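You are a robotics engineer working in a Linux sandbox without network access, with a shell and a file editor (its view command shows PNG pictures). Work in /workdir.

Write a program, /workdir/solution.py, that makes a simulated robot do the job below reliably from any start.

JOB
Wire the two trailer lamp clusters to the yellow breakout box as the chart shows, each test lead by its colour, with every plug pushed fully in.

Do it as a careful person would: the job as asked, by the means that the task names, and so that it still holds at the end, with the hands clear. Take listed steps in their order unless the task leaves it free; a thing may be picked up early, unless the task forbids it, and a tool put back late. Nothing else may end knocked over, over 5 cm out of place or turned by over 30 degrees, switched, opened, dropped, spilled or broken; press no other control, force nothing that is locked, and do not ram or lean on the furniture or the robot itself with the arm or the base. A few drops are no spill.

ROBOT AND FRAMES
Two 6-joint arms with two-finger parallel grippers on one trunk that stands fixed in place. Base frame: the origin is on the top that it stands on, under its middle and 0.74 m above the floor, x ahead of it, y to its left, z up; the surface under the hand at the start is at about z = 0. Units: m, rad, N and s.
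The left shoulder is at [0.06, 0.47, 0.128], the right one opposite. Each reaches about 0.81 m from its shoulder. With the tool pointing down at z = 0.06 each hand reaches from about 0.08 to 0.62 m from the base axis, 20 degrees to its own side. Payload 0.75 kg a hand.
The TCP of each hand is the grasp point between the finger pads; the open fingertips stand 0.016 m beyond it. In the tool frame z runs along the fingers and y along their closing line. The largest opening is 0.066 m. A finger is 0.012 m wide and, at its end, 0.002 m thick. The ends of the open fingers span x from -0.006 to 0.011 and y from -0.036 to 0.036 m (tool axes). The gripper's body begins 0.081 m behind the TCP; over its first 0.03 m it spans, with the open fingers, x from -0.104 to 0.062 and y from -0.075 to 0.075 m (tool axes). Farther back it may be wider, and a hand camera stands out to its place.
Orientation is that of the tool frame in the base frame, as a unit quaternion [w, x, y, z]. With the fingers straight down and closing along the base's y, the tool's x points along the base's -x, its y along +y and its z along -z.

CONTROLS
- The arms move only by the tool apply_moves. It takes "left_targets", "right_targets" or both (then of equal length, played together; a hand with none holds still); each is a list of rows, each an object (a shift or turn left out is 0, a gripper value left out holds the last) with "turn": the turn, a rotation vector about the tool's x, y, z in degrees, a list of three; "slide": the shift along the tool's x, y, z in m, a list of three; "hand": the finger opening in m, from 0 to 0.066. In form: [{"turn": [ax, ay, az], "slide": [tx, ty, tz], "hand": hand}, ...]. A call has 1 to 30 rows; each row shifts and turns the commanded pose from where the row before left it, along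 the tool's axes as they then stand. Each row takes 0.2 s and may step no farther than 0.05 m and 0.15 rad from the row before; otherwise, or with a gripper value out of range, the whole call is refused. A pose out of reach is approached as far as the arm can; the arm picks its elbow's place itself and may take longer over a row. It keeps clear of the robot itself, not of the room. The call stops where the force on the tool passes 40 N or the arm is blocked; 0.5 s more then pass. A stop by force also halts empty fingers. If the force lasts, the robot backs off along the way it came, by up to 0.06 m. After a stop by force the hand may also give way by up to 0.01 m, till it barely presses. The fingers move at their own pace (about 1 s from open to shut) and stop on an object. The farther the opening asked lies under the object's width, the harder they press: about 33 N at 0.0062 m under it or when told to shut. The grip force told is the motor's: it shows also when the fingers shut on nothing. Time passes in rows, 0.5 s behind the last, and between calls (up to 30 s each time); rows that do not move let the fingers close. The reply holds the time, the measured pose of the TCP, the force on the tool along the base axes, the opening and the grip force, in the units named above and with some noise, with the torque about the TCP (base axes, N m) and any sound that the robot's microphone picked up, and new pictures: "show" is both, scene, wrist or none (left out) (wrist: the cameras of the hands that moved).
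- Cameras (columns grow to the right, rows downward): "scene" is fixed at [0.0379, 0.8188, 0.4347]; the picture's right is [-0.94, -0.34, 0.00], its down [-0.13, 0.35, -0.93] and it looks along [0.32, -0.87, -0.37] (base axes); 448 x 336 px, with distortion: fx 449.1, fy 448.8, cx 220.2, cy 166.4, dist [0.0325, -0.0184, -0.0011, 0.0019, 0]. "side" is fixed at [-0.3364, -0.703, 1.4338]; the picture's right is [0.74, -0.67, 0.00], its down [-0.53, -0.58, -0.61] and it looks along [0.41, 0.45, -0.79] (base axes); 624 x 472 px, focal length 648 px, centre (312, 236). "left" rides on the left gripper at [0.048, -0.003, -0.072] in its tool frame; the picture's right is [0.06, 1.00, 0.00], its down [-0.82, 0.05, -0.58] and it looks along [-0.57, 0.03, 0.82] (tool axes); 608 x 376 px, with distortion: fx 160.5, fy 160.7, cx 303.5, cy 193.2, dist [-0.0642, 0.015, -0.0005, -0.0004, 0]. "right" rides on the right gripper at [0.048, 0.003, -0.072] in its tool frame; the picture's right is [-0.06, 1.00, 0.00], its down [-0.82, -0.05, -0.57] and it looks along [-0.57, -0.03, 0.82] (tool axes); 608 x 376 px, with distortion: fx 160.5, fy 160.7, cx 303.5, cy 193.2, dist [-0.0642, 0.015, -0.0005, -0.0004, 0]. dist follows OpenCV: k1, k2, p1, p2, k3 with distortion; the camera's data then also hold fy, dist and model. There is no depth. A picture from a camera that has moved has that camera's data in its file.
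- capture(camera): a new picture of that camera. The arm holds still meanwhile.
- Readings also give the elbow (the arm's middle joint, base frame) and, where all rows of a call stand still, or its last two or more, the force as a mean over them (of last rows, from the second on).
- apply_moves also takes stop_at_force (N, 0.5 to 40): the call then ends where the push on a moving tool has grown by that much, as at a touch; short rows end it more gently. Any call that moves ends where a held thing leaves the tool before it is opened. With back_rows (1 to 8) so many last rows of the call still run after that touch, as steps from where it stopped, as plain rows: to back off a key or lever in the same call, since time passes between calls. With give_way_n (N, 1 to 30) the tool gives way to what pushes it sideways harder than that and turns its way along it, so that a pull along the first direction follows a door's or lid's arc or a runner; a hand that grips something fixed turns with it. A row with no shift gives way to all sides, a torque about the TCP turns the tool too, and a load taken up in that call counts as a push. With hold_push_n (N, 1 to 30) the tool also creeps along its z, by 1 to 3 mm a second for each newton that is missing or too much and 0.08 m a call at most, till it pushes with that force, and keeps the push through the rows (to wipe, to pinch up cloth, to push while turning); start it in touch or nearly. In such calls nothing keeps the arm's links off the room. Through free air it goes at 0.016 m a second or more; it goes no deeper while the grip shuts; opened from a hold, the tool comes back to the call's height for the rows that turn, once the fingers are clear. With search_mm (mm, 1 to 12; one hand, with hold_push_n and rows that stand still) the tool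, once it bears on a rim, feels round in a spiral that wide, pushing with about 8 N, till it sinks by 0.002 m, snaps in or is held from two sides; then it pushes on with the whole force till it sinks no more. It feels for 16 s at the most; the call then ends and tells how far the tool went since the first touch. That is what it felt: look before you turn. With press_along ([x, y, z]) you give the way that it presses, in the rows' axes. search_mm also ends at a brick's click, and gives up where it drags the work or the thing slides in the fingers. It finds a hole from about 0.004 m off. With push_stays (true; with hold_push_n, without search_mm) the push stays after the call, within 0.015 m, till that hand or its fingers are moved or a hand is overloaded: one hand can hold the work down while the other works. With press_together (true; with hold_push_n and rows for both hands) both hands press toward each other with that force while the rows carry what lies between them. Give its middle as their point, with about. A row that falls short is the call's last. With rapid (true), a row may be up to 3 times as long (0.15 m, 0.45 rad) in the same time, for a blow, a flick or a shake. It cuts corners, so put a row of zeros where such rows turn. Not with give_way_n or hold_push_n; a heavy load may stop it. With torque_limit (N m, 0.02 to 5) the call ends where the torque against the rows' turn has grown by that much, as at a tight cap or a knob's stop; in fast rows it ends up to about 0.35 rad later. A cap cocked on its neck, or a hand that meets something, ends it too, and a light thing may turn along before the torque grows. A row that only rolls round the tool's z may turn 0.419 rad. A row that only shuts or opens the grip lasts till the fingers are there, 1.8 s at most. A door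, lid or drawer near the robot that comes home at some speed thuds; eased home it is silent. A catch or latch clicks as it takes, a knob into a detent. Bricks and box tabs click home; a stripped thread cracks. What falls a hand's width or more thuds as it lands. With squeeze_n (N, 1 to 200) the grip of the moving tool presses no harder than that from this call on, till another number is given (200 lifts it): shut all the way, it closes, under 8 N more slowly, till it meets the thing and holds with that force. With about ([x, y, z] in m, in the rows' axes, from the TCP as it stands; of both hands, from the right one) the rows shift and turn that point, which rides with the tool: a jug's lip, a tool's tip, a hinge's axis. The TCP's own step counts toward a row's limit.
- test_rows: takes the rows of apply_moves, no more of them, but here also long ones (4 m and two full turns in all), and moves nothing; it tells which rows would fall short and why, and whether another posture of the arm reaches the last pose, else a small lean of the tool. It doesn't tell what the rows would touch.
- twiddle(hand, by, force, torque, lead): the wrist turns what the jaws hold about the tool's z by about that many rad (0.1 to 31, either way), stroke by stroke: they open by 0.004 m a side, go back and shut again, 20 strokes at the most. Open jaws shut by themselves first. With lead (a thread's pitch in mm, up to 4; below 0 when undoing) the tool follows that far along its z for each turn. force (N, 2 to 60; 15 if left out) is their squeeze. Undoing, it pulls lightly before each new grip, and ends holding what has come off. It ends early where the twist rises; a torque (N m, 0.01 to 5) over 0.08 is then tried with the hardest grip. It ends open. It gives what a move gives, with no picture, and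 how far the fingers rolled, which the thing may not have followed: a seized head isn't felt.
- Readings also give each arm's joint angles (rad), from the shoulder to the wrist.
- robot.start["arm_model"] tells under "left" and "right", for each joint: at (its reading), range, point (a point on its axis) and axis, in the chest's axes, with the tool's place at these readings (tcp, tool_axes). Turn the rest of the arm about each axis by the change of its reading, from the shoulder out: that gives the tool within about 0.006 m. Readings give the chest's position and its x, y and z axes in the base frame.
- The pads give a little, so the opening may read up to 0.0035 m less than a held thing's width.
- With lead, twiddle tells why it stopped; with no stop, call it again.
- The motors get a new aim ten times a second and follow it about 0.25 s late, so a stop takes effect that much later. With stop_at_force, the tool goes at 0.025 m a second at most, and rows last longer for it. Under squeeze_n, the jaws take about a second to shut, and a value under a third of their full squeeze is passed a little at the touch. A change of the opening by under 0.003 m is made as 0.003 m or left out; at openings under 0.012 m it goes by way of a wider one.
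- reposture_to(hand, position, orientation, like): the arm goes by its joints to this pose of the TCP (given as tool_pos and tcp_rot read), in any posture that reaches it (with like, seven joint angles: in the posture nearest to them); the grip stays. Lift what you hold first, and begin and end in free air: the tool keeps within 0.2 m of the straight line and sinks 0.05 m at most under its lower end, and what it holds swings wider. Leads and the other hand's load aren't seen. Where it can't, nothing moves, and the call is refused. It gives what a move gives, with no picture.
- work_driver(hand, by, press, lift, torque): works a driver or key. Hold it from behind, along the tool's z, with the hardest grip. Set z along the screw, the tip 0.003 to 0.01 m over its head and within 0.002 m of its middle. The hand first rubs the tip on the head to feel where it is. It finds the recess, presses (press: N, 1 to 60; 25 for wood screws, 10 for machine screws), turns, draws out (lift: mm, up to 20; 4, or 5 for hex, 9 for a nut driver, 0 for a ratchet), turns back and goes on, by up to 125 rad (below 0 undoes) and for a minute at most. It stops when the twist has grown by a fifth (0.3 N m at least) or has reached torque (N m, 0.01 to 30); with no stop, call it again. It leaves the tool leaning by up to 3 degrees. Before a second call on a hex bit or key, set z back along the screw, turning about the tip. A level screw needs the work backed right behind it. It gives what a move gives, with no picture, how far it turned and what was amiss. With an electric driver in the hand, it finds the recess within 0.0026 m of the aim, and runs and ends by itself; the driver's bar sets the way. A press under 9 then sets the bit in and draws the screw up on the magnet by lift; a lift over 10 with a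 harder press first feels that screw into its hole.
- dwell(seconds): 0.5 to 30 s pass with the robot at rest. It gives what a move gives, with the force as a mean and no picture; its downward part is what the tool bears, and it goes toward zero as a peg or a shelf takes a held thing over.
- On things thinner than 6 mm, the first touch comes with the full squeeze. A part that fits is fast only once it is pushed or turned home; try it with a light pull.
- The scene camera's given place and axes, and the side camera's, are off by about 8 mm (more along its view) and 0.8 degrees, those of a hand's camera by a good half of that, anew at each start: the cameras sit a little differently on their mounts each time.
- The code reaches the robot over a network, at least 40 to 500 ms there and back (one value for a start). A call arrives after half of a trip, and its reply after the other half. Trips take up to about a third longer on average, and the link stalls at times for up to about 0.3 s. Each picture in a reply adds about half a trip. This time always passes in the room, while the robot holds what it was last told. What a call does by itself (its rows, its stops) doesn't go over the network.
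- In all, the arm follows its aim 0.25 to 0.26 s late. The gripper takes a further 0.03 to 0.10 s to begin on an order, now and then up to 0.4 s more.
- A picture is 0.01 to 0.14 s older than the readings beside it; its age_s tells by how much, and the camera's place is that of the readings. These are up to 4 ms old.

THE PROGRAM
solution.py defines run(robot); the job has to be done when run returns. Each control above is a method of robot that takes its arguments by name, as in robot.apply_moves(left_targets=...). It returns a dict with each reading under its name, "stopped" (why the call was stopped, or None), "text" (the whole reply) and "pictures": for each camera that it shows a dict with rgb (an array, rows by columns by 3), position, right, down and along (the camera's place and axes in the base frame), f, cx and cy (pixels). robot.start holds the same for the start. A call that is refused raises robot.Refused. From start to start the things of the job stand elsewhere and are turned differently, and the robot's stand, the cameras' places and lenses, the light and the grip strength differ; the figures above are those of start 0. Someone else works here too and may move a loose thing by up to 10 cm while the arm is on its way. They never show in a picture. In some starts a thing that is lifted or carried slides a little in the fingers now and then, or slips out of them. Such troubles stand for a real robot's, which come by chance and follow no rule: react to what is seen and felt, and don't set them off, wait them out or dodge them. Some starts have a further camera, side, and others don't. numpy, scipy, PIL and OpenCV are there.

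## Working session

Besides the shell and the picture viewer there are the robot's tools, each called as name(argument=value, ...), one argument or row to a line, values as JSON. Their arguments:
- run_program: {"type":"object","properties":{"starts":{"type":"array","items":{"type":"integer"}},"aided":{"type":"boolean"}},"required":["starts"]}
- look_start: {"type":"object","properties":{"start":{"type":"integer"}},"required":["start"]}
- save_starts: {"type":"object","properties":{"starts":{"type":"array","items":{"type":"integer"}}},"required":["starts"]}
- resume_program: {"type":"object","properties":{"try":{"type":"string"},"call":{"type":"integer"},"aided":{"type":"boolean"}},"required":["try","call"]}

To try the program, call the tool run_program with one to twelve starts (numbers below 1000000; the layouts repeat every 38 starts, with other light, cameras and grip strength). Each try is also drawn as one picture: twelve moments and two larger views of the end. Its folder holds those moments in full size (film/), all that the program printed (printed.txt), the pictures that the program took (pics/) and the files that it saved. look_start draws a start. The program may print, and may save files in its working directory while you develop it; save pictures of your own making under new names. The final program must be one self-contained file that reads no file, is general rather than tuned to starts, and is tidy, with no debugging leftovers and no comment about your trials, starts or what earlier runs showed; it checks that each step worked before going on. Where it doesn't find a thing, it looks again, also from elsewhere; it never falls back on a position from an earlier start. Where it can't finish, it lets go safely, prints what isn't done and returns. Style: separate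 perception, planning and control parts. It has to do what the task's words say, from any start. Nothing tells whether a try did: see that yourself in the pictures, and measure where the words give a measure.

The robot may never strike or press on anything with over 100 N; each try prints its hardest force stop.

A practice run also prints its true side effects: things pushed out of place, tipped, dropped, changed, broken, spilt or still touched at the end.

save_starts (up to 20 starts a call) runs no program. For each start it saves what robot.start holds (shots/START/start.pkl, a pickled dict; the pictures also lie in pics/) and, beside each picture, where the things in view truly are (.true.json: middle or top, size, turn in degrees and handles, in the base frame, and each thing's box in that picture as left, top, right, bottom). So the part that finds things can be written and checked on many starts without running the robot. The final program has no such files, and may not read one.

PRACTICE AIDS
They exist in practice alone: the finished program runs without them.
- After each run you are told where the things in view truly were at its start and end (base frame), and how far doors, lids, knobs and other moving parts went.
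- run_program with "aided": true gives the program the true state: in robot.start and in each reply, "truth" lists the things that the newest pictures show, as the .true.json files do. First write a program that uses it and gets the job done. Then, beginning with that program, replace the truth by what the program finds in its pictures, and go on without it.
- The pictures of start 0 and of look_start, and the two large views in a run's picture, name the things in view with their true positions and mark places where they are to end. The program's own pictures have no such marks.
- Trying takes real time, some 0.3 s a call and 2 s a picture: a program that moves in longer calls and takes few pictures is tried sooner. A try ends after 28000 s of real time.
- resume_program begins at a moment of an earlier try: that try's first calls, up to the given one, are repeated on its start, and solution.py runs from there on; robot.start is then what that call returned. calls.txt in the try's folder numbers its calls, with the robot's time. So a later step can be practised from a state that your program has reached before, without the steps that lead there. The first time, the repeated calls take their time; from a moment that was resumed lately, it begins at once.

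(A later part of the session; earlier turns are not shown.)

```bash
cd /workdir/dev; wc -l src/*.py; cat build.sh; cat src/1_base.py src/2_camera.py src/3_units.py
```

```text
  101 src/1_base.py
  135 src/2_camera.py
  239 src/3_units.py
  221 src/4_plugs.py
  104 src/5_arm.py
  269 src/6_plan.py
  167 src/7_control.py
  395 src/8_job.py
 1631 total
#!/bin/bash
cd /workdir/dev; cat src/*.py > /workdir/solution.py
if [ "$1" = final ]; then python strip.py; else cat hooks.py $1 >> /workdir/solution.py; fi
python -c "import ast;ast.parse(open('/workdir/solution.py').read())"; python -m pyflakes /workdir/solution.py 2>/dev/null; wc -l /workdir/solution.py
"""Wire two trailer lamp clusters to the yellow breakout box with six coloured test leads.

Parts: the job and its things, perception, planning, control, and the work itself.
Lengths are in metres unless multiplied by MM; poses are 4 x 4 matrices.
"""
from dataclasses import dataclass, replace
from itertools import product

import cv2
import numpy as np
from scipy.optimize import least_squares
from scipy.spatial.transform import Rotation

MM = 1e-3
DEG = np.pi / 180

# ======================================================================================
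# The job and its things
# ======================================================================================

# The wiring chart: each lead joins a socket of the box to a socket of a lamp cluster.
CHART = {
    "yellow": (("box", "L"), ("left", "TURN")),
    "blue": (("box", "54G"), ("left", "FOG")),
    "black": (("box", "58L"), ("left", "TAIL")),
    "brown": (("box", "58R"), ("right", "TAIL")),
    "red": (("box", "54"), ("right", "STOP")),
    "green": (("box", "R"), ("right", "TURN")),
}
COLOUR_OF = {socket: colour for colour, sockets in CHART.items() for socket in sockets}

# A plug's frame lies in the middle of its body, with x toward the pin and z up.
HALF_BODY = 13 * MM
HALF_WIDTH = 6.5 * MM
PIN = 14 * MM
PIN_TIP = np.array([HALF_BODY + PIN, 0, 0])

# A unit's frame lies on the bench under the middle of its face, with x into the face and z up.
SOCKET_HEIGHT = 36 * MM

# Outline of one finger as the hand's camera sees it (tool frame, y from the pad outward).
FINGER = np.array([[-27.6, 7.7, -60], [0.2, 0, 16], [9.9, 0, 16], [9.9, 2.1, 16], [21.1, 26.2, -40]]) * MM
FINGER_HEEL = FINGER[2]
WIDE_OPEN = 66 * MM


def turn(vector):
    return cv2.Rodrigues(np.asarray(vector, float))[0]


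def pose(rotation=np.eye(3), place=(0, 0, 0)):
    result = np.eye(4)
    result[:3, :3], result[:3, 3] = rotation, place
    return result


def flat(x, y, yaw=0.0, z=0.0):
    """The pose of a level thing."""
    return pose(turn([0, 0, yaw]), [x, y, z])


def inverse(frame):
    return pose(frame[:3, :3].T, -frame[:3, :3].T @ frame[:3, 3])


def apply(frame, points):
    return np.asarray(points) @ frame[:3, :3].T + frame[:3, 3]


def moved(frame, shift, spin=(0, 0, 0)):
    """A pose shifted along the base axes and turned about its own origin."""
    return pose(turn(spin) @ frame[:3, :3], frame[:3, 3] + shift)


def difference(frame, other):
    """The shift and the turn, along the base axes, that take the other pose to this one."""
    return np.r_[frame[:3, 3] - other[:3, 3], Rotation.from_matrix(frame[:3, :3] @ other[:3, :3].T).as_rotvec()]


def heading(frame):
    return np.arctan2(frame[1, 0], frame[0, 0])


def wrap(angle):
    return (angle + np.pi) % (2 * np.pi) - np.pi


def tilted(tilt, yaw=0.0):
    """The tool's orientation with the fingers leaning forward from straight down."""
    return turn([0, 0, yaw]) @ turn([0, -tilt, 0]) @ np.diag([-1.0, 1.0, -1.0])


def corners(low, high):
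    return np.stack(np.meshgrid(*zip(low, high)), -1).reshape(-1, 3)


def patch(xs, ys, z):
    """A level grid of points, given in mm; rows run along y and columns along x."""
    return np.stack(np.meshgrid(xs, ys, [z]), -1)[:, :, 0] * MM


# ======================================================================================
# Perception: cameras
# ======================================================================================


def sample(image, pixels, mode=cv2.INTER_LINEAR):
    pixels = np.asarray(pixels, np.float32)
    return cv2.remap(image, pixels[..., 0], pixels[..., 1], mode)


def fill_hull(image, pixels, value):
    hull = cv2.convexHull(np.clip(pixels, -5000, 5000).astype(np.float32))
    cv2.fillConvexPoly(image, np.round(hull * 16).astype(np.int32), value, shift=4)


class Lens:
    def __init__(self, picture):
        self.focal = np.array([picture["f"], picture.get("fy", picture["f"])])
        self.centre = np.array([picture["cx"], picture["cy"]])
        self.distortion = np.array(picture.get("dist", np.zeros(5)), float)
        self.shape = picture["rgb"].shape[:2]

    def project(self, points):
        """Pixels of points given in the camera's frame."""
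        depth = np.maximum(points[..., 2], MM)
        x, y = points[..., 0] / depth, points[..., 1] / depth
        k1, k2, p1, p2, k3 = self.distortion
        r2 = np.minimum(x * x + y * y, 9)
        gain = 1 + r2 * (k1 + r2 * (k2 + r2 * k3))
        bent = [x * gain + 2 * p1 * x * y + p2 * (r2 + 2 * x * x), y * gain + p1 * (r2 + 2 * y * y) + 2 * p2 * x * y]
        return np.stack(bent, -1) * self.focal + self.centre


def finger_points(mount, side, opening):
    """One finger's outline in the camera's frame."""
    return apply(inverse(mount), (FINGER + [0, opening / 2, 0]) * [1, side, 1])


def finger_edges(lens, mount, opening):
    """Pixels along the edges of both fingers, with the outward normal at each."""
    pixels, normals = [], []
    for side in (1, -1):
        outline = finger_points(mount, side, opening)
        for a, b, span in ((0, 1, (0.05, 0.93, 16)), (1, 2, (0.3, 0.7, 4)), (3, 4, (0.08, 0.75, 14))):
            edge = outline[b] - outline[a]
            points = outline[a] + np.linspace(*span)[:, None] * edge
            along = lens.project(points + 0.01 * edge) - lens.project(points)
            pixels.append(lens.project(points))
            normals.append(side * along[:, ::-1] * [1, -1] / np.linalg.norm(along, axis=1)[:, None])
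    return np.vstack(pixels), np.vstack(normals)


def fit_mount(lens, nominal, shots):
    """The camera's true pose on the hand, from pictures (opening, rgb) of the fingers over the bare bench.

    Also returns the share of the fingers' outline that agrees with it."""
    shots = [(opening, rgb.max(2).astype(np.float32)) for opening, rgb in shots]

    def mount(x):
        return nominal @ pose(turn(x[3:]), x[:3])

    def contrast(x):
        pixels, normals = finger_edges(lens, mount(x), shots[0][0])
        outside, inside = sample(shots[0][1], np.stack([pixels + 3 * normals, pixels - 3 * normals]))
        return np.mean(outside - inside)

    def seen_edges(opening, grey, x, reach):
        pixels, normals = finger_edges(lens, mount(x), opening)
        steps = np.arange(-reach, reach + 0.01, 0.25)
        profile = sample(grey, pixels[:, None] + normals[:, None] * steps[:, None])
        dark, light = np.median(profile[:, :4], 1)[:, None], np.median(profile[:, -4:], 1)[:, None]
        lit = np.clip((profile - dark) / (light - dark + 1e-3), 0, 1).sum(1) * 0.25
        return opening, pixels + normals * (reach + 0.125 - lit)[:, None], (light - dark)[:, 0] > 60

    def misfit(x, edges):
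        parts = [x / 0.01]
        for opening, seen, clear in edges:
            pixels, normals = finger_edges(lens, mount(x), opening)
            parts.append(((seen - pixels) * normals).sum(1)[clear] / 0.3)
        return np.concatenate(parts)

    grid = np.mgrid[-12:13:2, -12:13:2, -25:26:5].reshape(3, -1).T * MM
    x = max(np.c_[grid, 0 * grid], key=contrast)
    for reach in (7, 5, 3.5):
        edges = [seen_edges(opening, grey, x, reach) for opening, grey in shots]
        fit = least_squares(misfit, x, x_scale=0.01, loss="cauchy", args=(edges,))
        x = fit.x
    return mount(x), np.sum(abs(fit.fun[6:]) < 2) / sum(len(seen) for _, seen, _ in edges)


def clear_of_fingers(lens, mount, opening):
    """A mask of the pixels that the gripper does not hide."""
    mask = np.ones(lens.shape, np.uint8)
    for side in (1, -1):
        root, toe, heel, rim, back = finger_points(mount, side, opening)
        inner = lens.project(np.vstack([np.linspace(root, toe, 8), heel]))
        outer = lens.project(np.linspace(rim, rim + 0.85 * (back - rim), 8))
        knee = outer[-1]
        out, up = np.sign(knee[0] - inner[-1, 0]), np.sign(inner[0, 1] - inner[-1, 1])
        far_side, far_top = lens.centre + [400 * out, 300 * up]
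        beyond = [knee + [30 * out, -8 * up], [far_side, knee[1] - 20 * up], [far_side, far_top], [inner[0, 0], far_top]]
        cv2.fillPoly(mask, [np.round(np.vstack([inner, outer, beyond]) * 16).astype(np.int32)], 0, shift=4)
    return cv2.erode(mask, np.ones((3, 3)))


class View:
    """A picture of a hand's camera, with the state of the arm that took it."""

    def __init__(self, arm, rgb):
        self.arm, self.lens, self.rgb = arm, arm.lens, rgb
        self.image = rgb.astype(np.float32)
        self.reading, self.opening = arm.reading, arm.opening
        self.sensitivity = arm.model.sensitivity(arm.joints, arm.reading)
        self.clear = clear_of_fingers(arm.lens, arm.mount, arm.opening)

    @property
    def tool(self):
        return self.arm.model.corrected(self.reading, self.sensitivity)

    @property
    def camera(self):
        return self.tool @ self.arm.mount

    def project(self, points):
        return self.lens.project(apply(inverse(self.camera), points))

    def hide(self, mask, frame, low, high):
        """Clears the part of a mask that a box, given in its own frame, covers."""
        points = np.stack(np.meshgrid(*np.linspace(low, high, 5).T), -1).reshape(-1, 3)
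        points = apply(inverse(self.camera) @ frame, points)
        points = points[points[:, 2] > 0.3 * np.linalg.norm(points, axis=1)]
        if len(points) > 2:
            fill_hull(mask, self.lens.project(points), 0)


# ======================================================================================
# Perception: the box and the lamp clusters
# ======================================================================================

# Width and height of the print on the labels, in mm.
PRINT_SIZE = {"TURN": (27, 7.3), "STOP": (27, 7.5), "TAIL": (26, 9), "FOG": (26, 9), "58L": (22, 9), "L": (6.5, 9),
              "54G": (24, 9), "54": (15, 9), "R": (7.5, 9), "58R": (24, 9), "LEFT LAMPS": (82, 10), "RIGHT LAMPS": (90, 10)}


def on_face(u, z):
    """The point of a unit's frame that lies u mm right of the face's middle and z mm over the bench."""
    u, z = np.broadcast_arrays(u, z)
    return np.stack([0 * u, -u, z], -1) * MM


class Drawing:
    """A picture of a unit's face, drawn in mm."""

    SCALE = 4

    def __init__(self):
        self.image = np.full((150 * self.SCALE, 250 * self.SCALE, 3), (150, 120, 85), np.float32)

    def pixel(self, u, z):
        return np.stack([np.asarray(u) + 125, 140 - np.asarray(z)], -1) * self.SCALE - 0.5

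    def area(self, u, z, width, height):
        left, top = np.round(self.pixel(u - width / 2, z + height / 2) + 0.5).astype(int)
        return self.image[top:top + round(height * self.SCALE), left:left + round(width * self.SCALE)]

    def disc(self, u, z, diameter, colour):
        centre = tuple(np.round(self.pixel(u, z) * 16).astype(int))
        cv2.circle(self.image, centre, int(diameter * self.SCALE * 8), colour, -1, shift=4)

    def text(self, words, u, z, colour):
        ink = np.zeros((120, 70 * len(words)), np.uint8)
        cv2.putText(ink, words, (10, 90), cv2.FONT_HERSHEY_SIMPLEX, 3, 255, 13)
        x, y, width, height = cv2.boundingRect(ink)
        area = self.area(u, z, *PRINT_SIZE[words])
        ink = cv2.resize(ink[y:y + height, x:x + width], area.shape[1::-1], interpolation=cv2.INTER_AREA)
        area += (np.array(colour) - area) * ink[..., None] / 255

    def template(self, us, zs, blur):
        """The drawing at these columns and rows, blurred by so many mm across and up."""
        pixels = self.pixel(*np.meshgrid(us, zs))
        low = np.maximum(pixels.min((0, 1)).astype(int) - 30, 0)
        high = pixels.max((0, 1)).astype(int) + 30
        part = self.image[low[1]:high[1], low[0]:high[0]]
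        return sample(cv2.GaussianBlur(part, (0, 0), blur[0] * self.SCALE, sigmaY=blur[1] * self.SCALE), pixels - low)


class Unit:
    """The breakout box or a lamp cluster: how its face looks, and where it was last seen."""

    def __init__(self, name, labels, caption=None):
        self.name, self.frame = name, None
        self.width, height, pitch, label_width = (145, 126, 46, 32) if caption else (212, 72, 34, 30)
        self.low = np.array([-8 if caption else 0, -self.width / 2, 0]) * MM
        self.high = np.array([100, self.width / 2, height]) * MM
        self.drawing = Drawing()
        self.drawing.area(0, height / 2 + 3, self.width, height - 6)[:] = (25, 22, 20) if caption else (190, 145, 20)
        self.sockets, self.marks = {}, {}
        for index, label in enumerate(labels):
            u = (index - (len(labels) - 1) / 2) * pitch
            self.sockets[label] = on_face(u, SOCKET_HEIGHT / MM)
            self.drawing.area(u, 54, label_width, 13 if caption else 12.5)[:] = (215, 200, 185)
            self.drawing.text(label, u, 54, (25, 22, 20))
            for diameter, colour in ((15, (165, 130, 90)), (9, (45, 38, 30)), (4.4, (10, 10, 10))):
                self.drawing.disc(u, SOCKET_HEIGHT / MM, diameter, colour)
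            self.marks["label", label] = (u, 54, 38 if caption else 33, 18)
            self.marks["ring", label] = (u, SOCKET_HEIGHT / MM, 20, 19)
        if caption:
            self.drawing.text(caption, 0, 14, (190, 180, 170))
            self.marks["caption", "start"], self.marks["caption", "end"] = (-24, 14, 44, 14), (24, 14, 44, 14)

    def seat(self, label):
        """The pose of a plug that is fully home in a socket."""
        return self.frame @ pose(place=self.sockets[label] - [HALF_BODY, 0, 0])


def make_units():
    units = (Unit("left", ("TURN", "TAIL", "FOG"), "LEFT LAMPS"), Unit("box", ("58L", "L", "54G", "54", "R", "58R")),
             Unit("right", ("STOP", "TAIL", "TURN"), "RIGHT LAMPS"))
    return {unit.name: unit for unit in units}


def correlate(image, valid, template, least_share):
    """Normalised correlation over the valid pixels only, and the valid share, at each offset."""

    def slide(a, b):
        return cv2.matchTemplate(np.ascontiguousarray(a), np.ascontiguousarray(b), cv2.TM_CCORR)

    valid, ones = valid.astype(np.float32), np.ones(template.shape[:2], np.float32)
    count = np.maximum(slide(valid, ones), 1)
    cross = image_spread = template_spread = 0
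    for channel in range(3):
        a = (image[..., channel] - image[..., channel].mean()) * valid
        b = template[..., channel] - template[..., channel].mean()
        sum_a, sum_b = slide(a, ones), slide(valid, b)
        cross = cross + slide(a, b) - sum_a * sum_b / count
        image_spread = image_spread + slide(a * a, ones) - sum_a * sum_a / count
        template_spread = template_spread + slide(valid, b * b) - sum_b * sum_b / count
    score = cross / np.sqrt(np.maximum(image_spread, count) * np.maximum(template_spread, count))
    share = count / ones.size
    return np.where(share >= least_share, score, -1), share


def summit(score):
    """Column, row and height of a score map's highest point, or None if that lies on its border."""
    row, column = np.unravel_index(score.argmax(), score.shape)
    around = score[max(row - 1, 0):row + 2, max(column - 1, 0):column + 2]
    if around.shape != (3, 3) or around.min() <= -1:
        return None
    across, down = (0.5 * (a - c) / min(a - 2 * b + c, -1e-9) for a, b, c in (around[1], around[:, 1]))
    return column + across, row + down, around[1, 1]


def search_face(view, unit, rolls=(0,), yaws=(-12, 0, 12), rise=10):
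    """Looks for a unit's face anywhere ahead. Returns the match's score and the unit's pose in the camera's frame.

    Rolls (degrees) and rise (mm) allow for a camera whose own pose is not well known."""
    step, camera = 2.0, view.camera
    us, zs = np.arange(-unit.width / 2 - 4, unit.width / 2 + 4.1, step), np.arange(68, 4, -step)
    template = unit.drawing.template(us, zs, (1.5, 1.5))
    wall = on_face(*np.meshgrid(np.arange(-330, 330, step), np.arange(68 + rise, 4 - rise, -step)))
    best = (-1, None)
    for roll in rolls:
        from_base = inverse(moved(camera, np.zeros(3), [roll * DEG, 0, 0]))
        for yaw in yaws:
            for distance in np.arange(0.08, 0.42, 0.0125):
                plane = from_base @ flat(camera[0, 3] + distance, camera[1, 3], yaw * DEG)
                pixels = view.lens.project(apply(plane, wall))
                score, share = correlate(sample(view.image, pixels), sample(view.clear, pixels) > 0, template, 0.6)
                score = score * share ** 0.3
                spot = np.unravel_index(score.argmax(), score.shape)
                if score[spot] > best[0]:
                    best = (score[spot], plane @ pose(place=wall[spot] - on_face(us[0], zs[0])))
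    return best


@dataclass
class Sighting:
    """A label, ring or caption of a unit, found in a view."""

    view: View
    unit: Unit
    mark: tuple
    point: np.ndarray
    pixel: np.ndarray


def sight_marks(view, unit, in_camera, reach, covered=(), least=0.72):
    """Finds a unit's marks within reach (mm) of where its pose in the camera's frame puts them."""
    found = []
    for mark, (u, z, width, height) in unit.marks.items():
        points = apply(in_camera, on_face(np.array([u, u + 1, u]), np.array([z, z, z + 1])))
        pixels = view.lens.project(points)
        inside = np.all((pixels[0] > 5) & (pixels[0] < np.array(view.lens.shape[::-1]) - 5))
        if points[0, 2] < 0.04 or not inside or (mark[0] == "ring" and (unit.name, mark[1]) in covered):
            continue
        pixel_size = np.linalg.norm(np.linalg.pinv((pixels[1:] - pixels[0]).T), axis=1)
        if pixel_size.max() > (2.2 if mark[0] == "ring" else 3.2):
            continue
        step = max(0.4, 0.5 * pixel_size.min())
        margin = int(reach / step) + 1

        def grid(extra):
            across, up = int(width / 2 / step) + extra, int(height / 2 / step) + extra
            return u + step * np.arange(-across, across + 1), z - step * np.arange(-up, up + 1)

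        window = view.lens.project(apply(in_camera, on_face(*np.meshgrid(*grid(margin)))))
        template = unit.drawing.template(*grid(0), 0.9 * pixel_size)
        peak = summit(correlate(sample(view.image, window), sample(view.clear, window) > 0, template, 0.7)[0])
        if peak and peak[2] > least:
            seen = on_face(u + (peak[0] - margin) * step, z - (peak[1] - margin) * step)
            found.append(Sighting(view, unit, mark, on_face(u, z), view.lens.project(apply(in_camera, seen))))
    return found


def calibrate(sightings):
    """Fits the errors of the arms' readings and the places of the units to all sightings together."""
    views = list({id(s.view): s.view for s in sightings}.values())
    models = list({id(v.arm): v.arm.model for v in views}.values())
    units = list({s.unit.name: s.unit for s in sightings}.values())
    groups = [(view, unit, [s for s in sightings if s.view is view and s.unit is unit]) for view in views for unit in units]
    groups = [(view, unit, np.array([s.point for s in seen]), np.array([s.pixel for s in seen]))
              for view, unit, seen in groups if seen]
    count = len(models) * len(ERROR_SPREAD)
    places = np.ravel([(*unit.frame[:2, 3], heading(unit.frame)) for unit in units])

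    def misfit(x):
        for model, errors in zip(models, x[:count].reshape(len(models), -1)):
            model.errors = errors * ERROR_SPREAD
        for unit, place in zip(units, x[count:].reshape(-1, 3)):
            unit.frame = flat(*place)
        parts = [(view.project(apply(unit.frame, points)) - pixels).ravel() / 0.4 for view, unit, points, pixels in groups]
        return np.concatenate(parts + [x[:count], (x[count:] - places) / 0.3])

    start = np.concatenate([model.errors / ERROR_SPREAD for model in models] + [places])
    misfit(least_squares(misfit, start, loss="soft_l1", x_scale="jac", max_nfev=30).x)


def fit_unit(sightings, frame, spread):
    """A unit's pose as one camera sees it: the given one, shifted and turned within spread (x, y, z, yaw).

    Also returns the sightings that agree with it."""
    view = sightings[0].view
    points, pixels = np.array([s.point for s in sightings]), np.array([s.pixel for s in sightings])

    def placed(x):
        x = x * spread
        return moved(frame, x[:3], [0, 0, x[3]])

    def misfit(x):
        return np.r_[(view.project(apply(placed(x), points)) - pixels).ravel() / 0.4, x]

    fit = least_squares(misfit, least_squares(misfit, np.zeros(4), loss="soft_l1").x, loss="cauchy", f_scale=2)
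    errors = np.linalg.norm(fit.fun[:-4].reshape(-1, 2), axis=1)
    return placed(fit.x), [s for s, error in zip(sightings, errors) if error < 4]


def track_unit(view, unit, frame, reach, spread, covered, in_camera=None):
    """A unit's pose near the given one, and the number of its marks that bear it out."""
    in_camera = inverse(view.camera) @ frame if in_camera is None else in_camera
    sightings = sight_marks(view, unit, in_camera, reach, covered, least=0.66)
    if not sightings:
        return frame, 0
    found, agreed = fit_unit(sightings, frame, spread)
    return found, len(agreed)


def find_moved_unit(view, unit, covered):
    """The pose of a unit that is no longer where it was, or None."""
    _, in_camera = search_face(view, unit, yaws=range(-36, 37, 12))
    frame = view.camera @ in_camera
    frame, agreed = track_unit(view, unit, flat(*frame[:2, 3], heading(frame)), 10, [0.02, 0.02, 0.002, 0.2], covered, in_camera)
    return frame if agreed >= 3 and np.linalg.norm((frame - unit.frame)[:2, 3]) < 0.15 else None
```

```bash
cd /workdir/dev; cat src/4_plugs.py src/5_arm.py
```

```text
# ======================================================================================
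# Perception: the leads
# ======================================================================================

# Each colour from brightly lit to shaded, as log(R/G), log(B/G) and log(G) relative to the bench's own colour.
PALETTE = {
    "bench": [(-0.13, 0.1, 0.25), (0, 0, 0), (0.06, -0.07, -0.45), (0.12, -0.05, -1.2)],
    "black": [(-0.12, 0.2, -0.55), (-0.13, 0.25, -1.4), (0.1, 0.15, -1.9), (0.15, 0.1, -2.8)],
    "blue": [(-0.32, 0.45, -0.6), (-0.5, 0.55, -0.05), (-0.75, 0.85, -0.3), (-0.72, 1.05, -1.3), (-0.5, 0.95, -1.9), (-0.3, 0.7, -2.3)],
    "green": [(-0.45, -0.25, -0.25), (-0.7, -0.15, 0.2), (-1.2, -0.5, -0.1), (-1.15, -0.8, -0.8), (-0.6, -0.5, -1.9)],
    "yellow": [(-0.15, -0.4, 0.35), (-0.1, -0.9, 0.25), (0.1, -1.5, -0.05), (0.22, -1.65, -0.7), (0.25, -1.2, -1.4)],
    "brown": [(0.2, -0.07, -0.3), (0.42, -0.33, -0.65), (0.6, -0.62, -1.2), (0.72, -0.65, -1.9), (0.7, -0.3, -2.3)],
    "red": [(0.55, 0.18, -0.4), (1.0, 0.15, -0.95), (1.5, -0.2, -1.7), (1.8, 0, -2.4)],
}
CODE = {name: index + 1 for index, name in enumerate(PALETTE)}
UNSEEN, BENCH = 0, CODE["bench"]

# The part of the bench on which leads are looked for.
WORK_LOW, WORK_HIGH = np.array([0.06, -0.46]), np.array([0.56, 0.58])


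def nearest_colours(relative):
    """The code of the palette's nearest colour for each pixel of a picture divided by the bench's colour."""
    weights = np.float32([10, 10, 3.3])
    shades = [(CODE[name], shade) for name, line in PALETTE.items()
              for a, b in zip(line, line[1:]) for shade in np.linspace(a, b, 5)]
    codes, shades = np.uint8([code for code, _ in shades]), np.float32([shade for _, shade in shades]) * weights
    red, green, blue = np.moveaxis(np.log(relative), -1, 0)
    features = np.stack([red - green, blue - green, green], -1) * weights
    offsets = (shades * shades).sum(1) / 2
    return np.array([codes[np.argmax(row @ shades.T - offsets, 1)] for row in features])


def colour_codes(image, visible, bench_colour):
    """Colour codes of a picture, judged against the bench next to each pixel so that sheen and shadows cancel."""
    image, bench_colour = cv2.GaussianBlur(image, (0, 0), 0.5) + 8, np.float32(bench_colour) + 8
    bare = (nearest_colours(image / bench_colour) == BENCH) * visible
    bare = cv2.erode(bare, np.ones((3, 3))).astype(np.float32)
    weight = cv2.GaussianBlur(bare, (0, 0), 9)[..., None] + 0.02
    relative = image * weight / (cv2.GaussianBlur(image * bare[..., None], (0, 0), 9) + 0.02 * bench_colour)
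    codes = nearest_colours(relative)
    codes[(codes == BENCH) & (relative[..., 1] < 0.5)] = CODE["black"]
    # Rims of coloured things blur into hues of their own, and the shade beside them is dark.
    for rim, causes in (("black", ("blue", "green", "yellow", "red", "brown")), ("yellow", ("green",)), ("brown", ("yellow", "red"))):
        cause = cv2.dilate(np.isin(codes, [CODE[name] for name in causes]).astype(np.uint8), np.ones((3, 3)))
        codes[(codes == CODE[rim]) & (cause > 0)] = BENCH
    return codes


@dataclass
class Plug:
    colour: str
    frame: np.ndarray
    score: float

    @property
    def place(self):
        return self.frame[:2, 3]


def plug_parts():
    """Points whose convex hulls are a plug's body, its strain relief and the first bit of its cord."""
    angles = np.arange(8) * np.pi / 4

    def ring(x, radius):
        return np.c_[np.full(8, x), radius * np.cos(angles), radius * np.sin(angles)]

    half = np.array([HALF_BODY, HALF_WIDTH, HALF_WIDTH])
    body = np.vstack([corners(-size, size) for size in half - (1 - np.eye(3)) * MM])
    return body, np.vstack([ring(-13, 3.3), ring(-25, 2.3)]) * MM, np.vstack([ring(-25, 1.6), ring(-34, 1.6)]) * MM


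PLUG_PARTS = plug_parts()


class BenchView:
    """What a view shows of the bench and the leads on it, as colour codes."""

    def __init__(self, view, obstacles):
        self.view, self.eye = view, view.camera[:3, 3]
        visible = view.clear.copy()
        for box in obstacles:
            view.hide(visible, *box)
        points = self.grid(WORK_LOW, WORK_HIGH, MM)
        self.pixels = view.project(points)
        self.sharp = np.linalg.norm(points - self.eye, axis=-1) < min(0.4, 3.2 * self.eye[2])
        self.sharp &= sample(visible, self.pixels, cv2.INTER_NEAREST) > 0
        bare = sample(view.image, self.pixels[::4, ::4])[self.sharp[::4, ::4]]
        self.bench_colour = np.median(bare if len(bare) else view.image.reshape(-1, 3), 0)
        self.all_codes = colour_codes(view.image, visible, self.bench_colour)
        self.codes = self.all_codes * visible
        self.plan = sample(self.codes, self.pixels, cv2.INTER_NEAREST) * self.sharp

    @staticmethod
    def grid(low, high, step):
        """Points at the height of a lying plug's axis; rows run along y and columns along x."""
        x, y = np.meshgrid(*(a + step * np.arange(round((b - a) / step) + 1) for a, b in zip(low, high)))
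        return np.stack([x, y, np.full_like(x, HALF_WIDTH)], -1)

    def codes_at(self, points):
        pixels = self.view.project(points)
        return sample(self.codes, pixels.reshape(-1, pixels.shape[-2], 2), cv2.INTER_NEAREST).reshape(pixels.shape[:-1])

    def outline_template(self, frame, step, radius):
        """+1 where the camera sees a plug that lies so, -1 in a band round it; drawn in the plan's plane."""
        size = 2 * round(radius / step) + 1
        shape = np.zeros((size, size), np.uint8)
        for part in PLUG_PARTS:
            rays = apply(frame, part) - self.eye
            spots = self.eye[:2] + rays[:, :2] * (HALF_WIDTH - self.eye[2]) / rays[:, 2:]
            fill_hull(shape, (spots - frame[:2, 3]) / step + size // 2, 1)
        band = cv2.dilate(shape, cv2.getStructuringElement(cv2.MORPH_ELLIPSE, (2 * round(3 * MM / step) + 1,) * 2))
        template = 2 * shape.astype(np.float32) - band
        return template / np.abs(template).sum()

    def match(self, colour, place, headings, step, reach):
        """The plug that best explains the picture within reach of a place, at one of these headings."""
        radius, reach = 44 * MM, round(reach / step) * step
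        codes = self.codes_at(self.grid(place - radius - reach, place + radius + reach, step))
        evidence = np.select([codes == CODE[colour], codes == BENCH, codes == UNSEEN], [1, -1, 0], -0.6).astype(np.float32)
        best = None
        for angle in headings:
            template = self.outline_template(flat(*place, angle, HALF_WIDTH), step, radius)
            _, score, _, spot = cv2.minMaxLoc(cv2.matchTemplate(evidence, template, cv2.TM_CCORR))
            if best is None or score > best.score:
                best = Plug(colour, flat(*(place - reach + step * np.array(spot)), wrap(angle), HALF_WIDTH), score)
        return best

    def refine(self, plug):
        for spread, step, reach in ((12 * DEG, MM, 5 * MM), (3 * DEG, 0.5 * MM, 2 * MM)):
            plug = self.match(plug.colour, plug.place, heading(plug.frame) + np.linspace(-spread, spread, 7), step, reach)
        return plug

    def settle(self, plug):
        """The better fit of a plug and of the one that lies the other way round."""
        reversed_plug = replace(plug, frame=plug.frame @ flat(-3 * MM, 0, np.pi))
        return max(self.refine(plug), self.refine(reversed_plug), key=lambda p: p.score)

    def plugs(self, colour, near=None, least=0.5):
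        """The plugs of a colour that lie on the bench (within 0.06 m of near, if given), best match first."""
        solid = cv2.GaussianBlur((self.plan == CODE[colour]).astype(np.float32), (0, 0), 5)
        found = []
        for _ in range(12):
            _, density, _, spot = cv2.minMaxLoc(solid)
            if density < 0.5:
                break
            cv2.circle(solid, spot, 16, 0, -1)
            place = WORK_LOW + np.array(spot) * MM
            if near is not None and np.linalg.norm(place - near) > 0.06:
                continue
            plug = self.match(colour, place, np.arange(0, 360, 15) * DEG, MM, 12 * MM)
            if plug.score > least - 0.15:
                found.append(self.settle(plug))
        return distinct([plug for plug in found if plug.score > least])

    def find_again(self, plug):
        """A plug that was seen before, as it lies now, or None."""
        unmoved = self.refine(self.match(plug.colour, plug.place, [heading(plug.frame)], MM, 6 * MM))
        found = self.plugs(plug.colour, plug.place)
        if unmoved.score > 0.45:
            found = distinct(found + [replace(unmoved, score=unmoved.score + 0.06)])
        return min(found, key=lambda p: np.linalg.norm(p.place - plug.place), default=None)


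def distinct(plugs):
    """The best of each group of plugs that stand for the same one, best first."""
    kept = []
    for plug in sorted(plugs, key=lambda p: -p.score):
        gaps = [abs(apply(inverse(other.frame), plug.frame[:3, 3])[:2]) for other in kept if other.colour == plug.colour]
        if not any(np.all(gap < [28 * MM, 11 * MM]) for gap in gaps):
            kept.append(plug)
    return kept


def edge_shift(view, codes, colour, held, corner, strips):
    """How far outward of where its assumed pose in the tool puts it an edge of a held plug is seen.

    Returns the outward direction in the tool's frame and the distance, or None."""
    edge = apply(held, corner)
    ray = (edge - view.arm.mount[:3, 3]) * [1, 0, 1]
    outward = np.sign(corner[2]) * np.cross(ray, held[:3, 1]) / np.linalg.norm(ray)
    steps = np.arange(-10, 10.01, 0.1) * MM
    points = edge + steps[:, None] * outward + np.array(strips)[:, None, None] * MM * held[:3, 1]
    pixels = view.lens.project(apply(inverse(view.arm.mount), points))
    own = (sample(codes, pixels, cv2.INTER_NEAREST) == CODE[colour]).mean(0)
    share = np.convolve(own, np.ones(25) / 25)
    drop = share[:len(own)] - share[24:]
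    index = 25 + np.argmax(drop[25:-25])
    if drop[index] < 0.5:
        return None
    profile = sample(view.image, pixels).mean(0)
    for _ in range(2):
        window = profile[max(index - 18, 0):index + 19]
        inside, outside = window[:6].mean(0), window[-6:].mean(0)
        share = np.clip((window - outside) @ (inside - outside) / (np.sum((inside - outside) ** 2) + 1), 0, 1)
        index = min(max(index - 18, 0) + round(share.sum() - 0.5), len(steps) - 1)
    return outward, steps[index]


def measure_hold(view, colour, held):
    """How far a held plug sits ahead of and above its assumed pose in the tool, or None if it isn't seen.

    This follows from its front top edge and its rear bottom edge, seen against the bench."""
    codes = BenchView(view, []).all_codes
    corner = np.array([HALF_BODY - 0.5 * MM, 0, HALF_WIDTH - 0.5 * MM])
    axes, shift = held[:3, [0, 2]], np.zeros(2)
    for _ in range(2):
        guess = moved(held, axes @ shift)
        front = edge_shift(view, codes, colour, guess, corner, (-2.5, -1.2, 0, 1.2, 2.5))
        rear = edge_shift(view, codes, colour, guess, -corner, (-5.2, -4.6, 4.6, 5.2))
        if front is None:
            return None
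        rows, values = [np.array([1 / 6, 0]), np.array([0, 1 / 2])], [0.0, 0.0]
        for seen, spread in ((front, 0.15), (rear, 0.4)):
            if seen:
                rows.append(seen[0] @ axes / spread)
                values.append(seen[1] / spread + rows[-1] @ shift)
        shift = np.linalg.lstsq(np.array(rows), np.array(values), rcond=None)[0]
    return shift


# ======================================================================================
# Planning: the arms' geometry
# ======================================================================================

# How far the readings may be off: six joint offsets, the tool's place and turn, height, and two joints' sag.
ERROR_SPREAD = np.r_[[0.03] * 6, [0.004] * 3, [0.015] * 3, 0.003, 0.01, 0.01]
MOVING_JOINTS = [0, 1, 3, 4, 5, 6]
WRIST_BEND = 4
JOINT_STIFFNESS = np.array([75, 250, 300, 75, 150, 50.0])
LEAST_SLACK = 15 * MM


class ArmModel:
    """An arm's kinematics, and the errors by which its readings differ from the truth."""

    def __init__(self, start, name):
        model, chest = start["arm_model"][name], np.array(start["chest position"])
        self.rest, self.ranges = np.array(model["at"])[MOVING_JOINTS], np.array(model["range"])[MOVING_JOINTS]
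        self.points, self.axes = np.array(model["point"])[MOVING_JOINTS] + chest, np.array(model["axis"])[MOVING_JOINTS]
        self.axes = self.axes / np.linalg.norm(self.axes, axis=1)[:, None]
        self.tool = pose(Rotation.from_matrix(np.transpose(model["tool_axes"])).as_matrix(), model["tcp"] + chest)
        self.shoulder, elbow, wrist = self.points[[1, 2, 4]]
        self.wrist = apply(inverse(self.tool), wrist)
        self.span = np.linalg.norm(elbow - self.shoulder) + np.linalg.norm(wrist - elbow)
        self.errors = np.zeros(len(ERROR_SPREAD))

    def forward(self, joints):
        """The tool's pose and the Jacobian at these joint angles."""
        chain, axes, points = np.eye(4), [], []
        for axis, point, angle in zip(self.axes, self.points, joints - self.rest):
            axes.append(chain[:3, :3] @ axis)
            points.append(apply(chain, point))
            rotation = turn(axis * angle)
            chain = chain @ pose(rotation, point - rotation @ point)
        tool = chain @ self.tool
        return tool, np.vstack([np.cross(axes, tool[:3, 3] - points).T, np.transpose(axes)])

    def solve(self, goal, joints=None):
        """Joint angles that put the tool at a pose, or None."""
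        joints = self.rest if joints is None else joints
        for _ in range(40):
            tool, jacobian = self.forward(joints)
            gap = difference(goal, tool)
            if abs(gap).max() < 1e-4:
                return joints
            step = np.linalg.lstsq(jacobian, gap, rcond=None)[0]
            joints = joints + step * min(1, 0.3 / abs(step).max())
        return None

    def slack(self, reading):
        """By how much the arm could reach farther than this reading; negative if it cannot get there."""
        slack = self.span - np.linalg.norm(apply(reading, self.wrist) - self.shoulder)
        if slack < 0:
            return slack
        joints = self.solve(reading)
        if joints is None or np.any(joints < self.ranges[:, 0] + 0.1) or np.any(joints > self.ranges[:, 1] - 0.1):
            return -0.1
        return slack

    def reaches(self, goal, slack=LEAST_SLACK):
        """Whether the tool can truly take this pose with so much slack, and with the wrist bent enough to steer it."""
        if self.slack(goal) < 0 or abs(self.solve(goal)[WRIST_BEND]) < 0.25:
            return False
        return self.slack(self.reading_for(goal, self.rest)) > slack

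    def within_reach(self, reading):
        """The reading, drawn toward the shoulder if it is too far out."""
        inward = (self.shoulder - reading[:3, 3]) * [1, 1, 0]
        for distance in np.arange(0, 0.15, 0.005):
            drawn = moved(reading, inward * distance / np.linalg.norm(inward))
            if self.slack(drawn) > 0.8 * LEAST_SLACK:
                return drawn
        return reading

    def sensitivity(self, joints, reading):
        """How each of the errors shifts and turns the tool."""
        jacobian = self.forward(joints)[1]
        result = np.zeros((6, len(ERROR_SPREAD)))
        result[:, :6], result[:3, 6:9], result[3:, 9:12], result[2, 12] = jacobian, reading[:3, :3], reading[:3, :3], 1
        for column, joint in ((13, 1), (14, 2)):
            lever = (jacobian[:3, joint] + np.cross(jacobian[3:, joint], -0.12 * reading[:3, 2]))[2]
            result[:, column] = jacobian[:, joint] * lever / 0.4
        return result

    def corrected(self, reading, sensitivity):
        """The tool's true pose at a reading."""
        error = sensitivity @ self.errors
        return moved(reading, error[:3], error[3:])

    def reading_for(self, goal, joints):
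        """The reading at which the tool truly has this pose."""
        reading = goal
        for _ in range(2):
            solved = self.solve(reading, joints)
            joints = joints if solved is None else solved
            error = self.sensitivity(joints, reading) @ self.errors
            reading = moved(goal, -error[:3], -error[3:])
        return reading

    def give(self, joints, force, lever):
        """The angles by which the joints' aims must lead them so that the tool exerts a force at a lever."""
        return self.forward(joints)[1].T @ np.r_[force, np.cross(lever, force)] / JOINT_STIFFNESS
```

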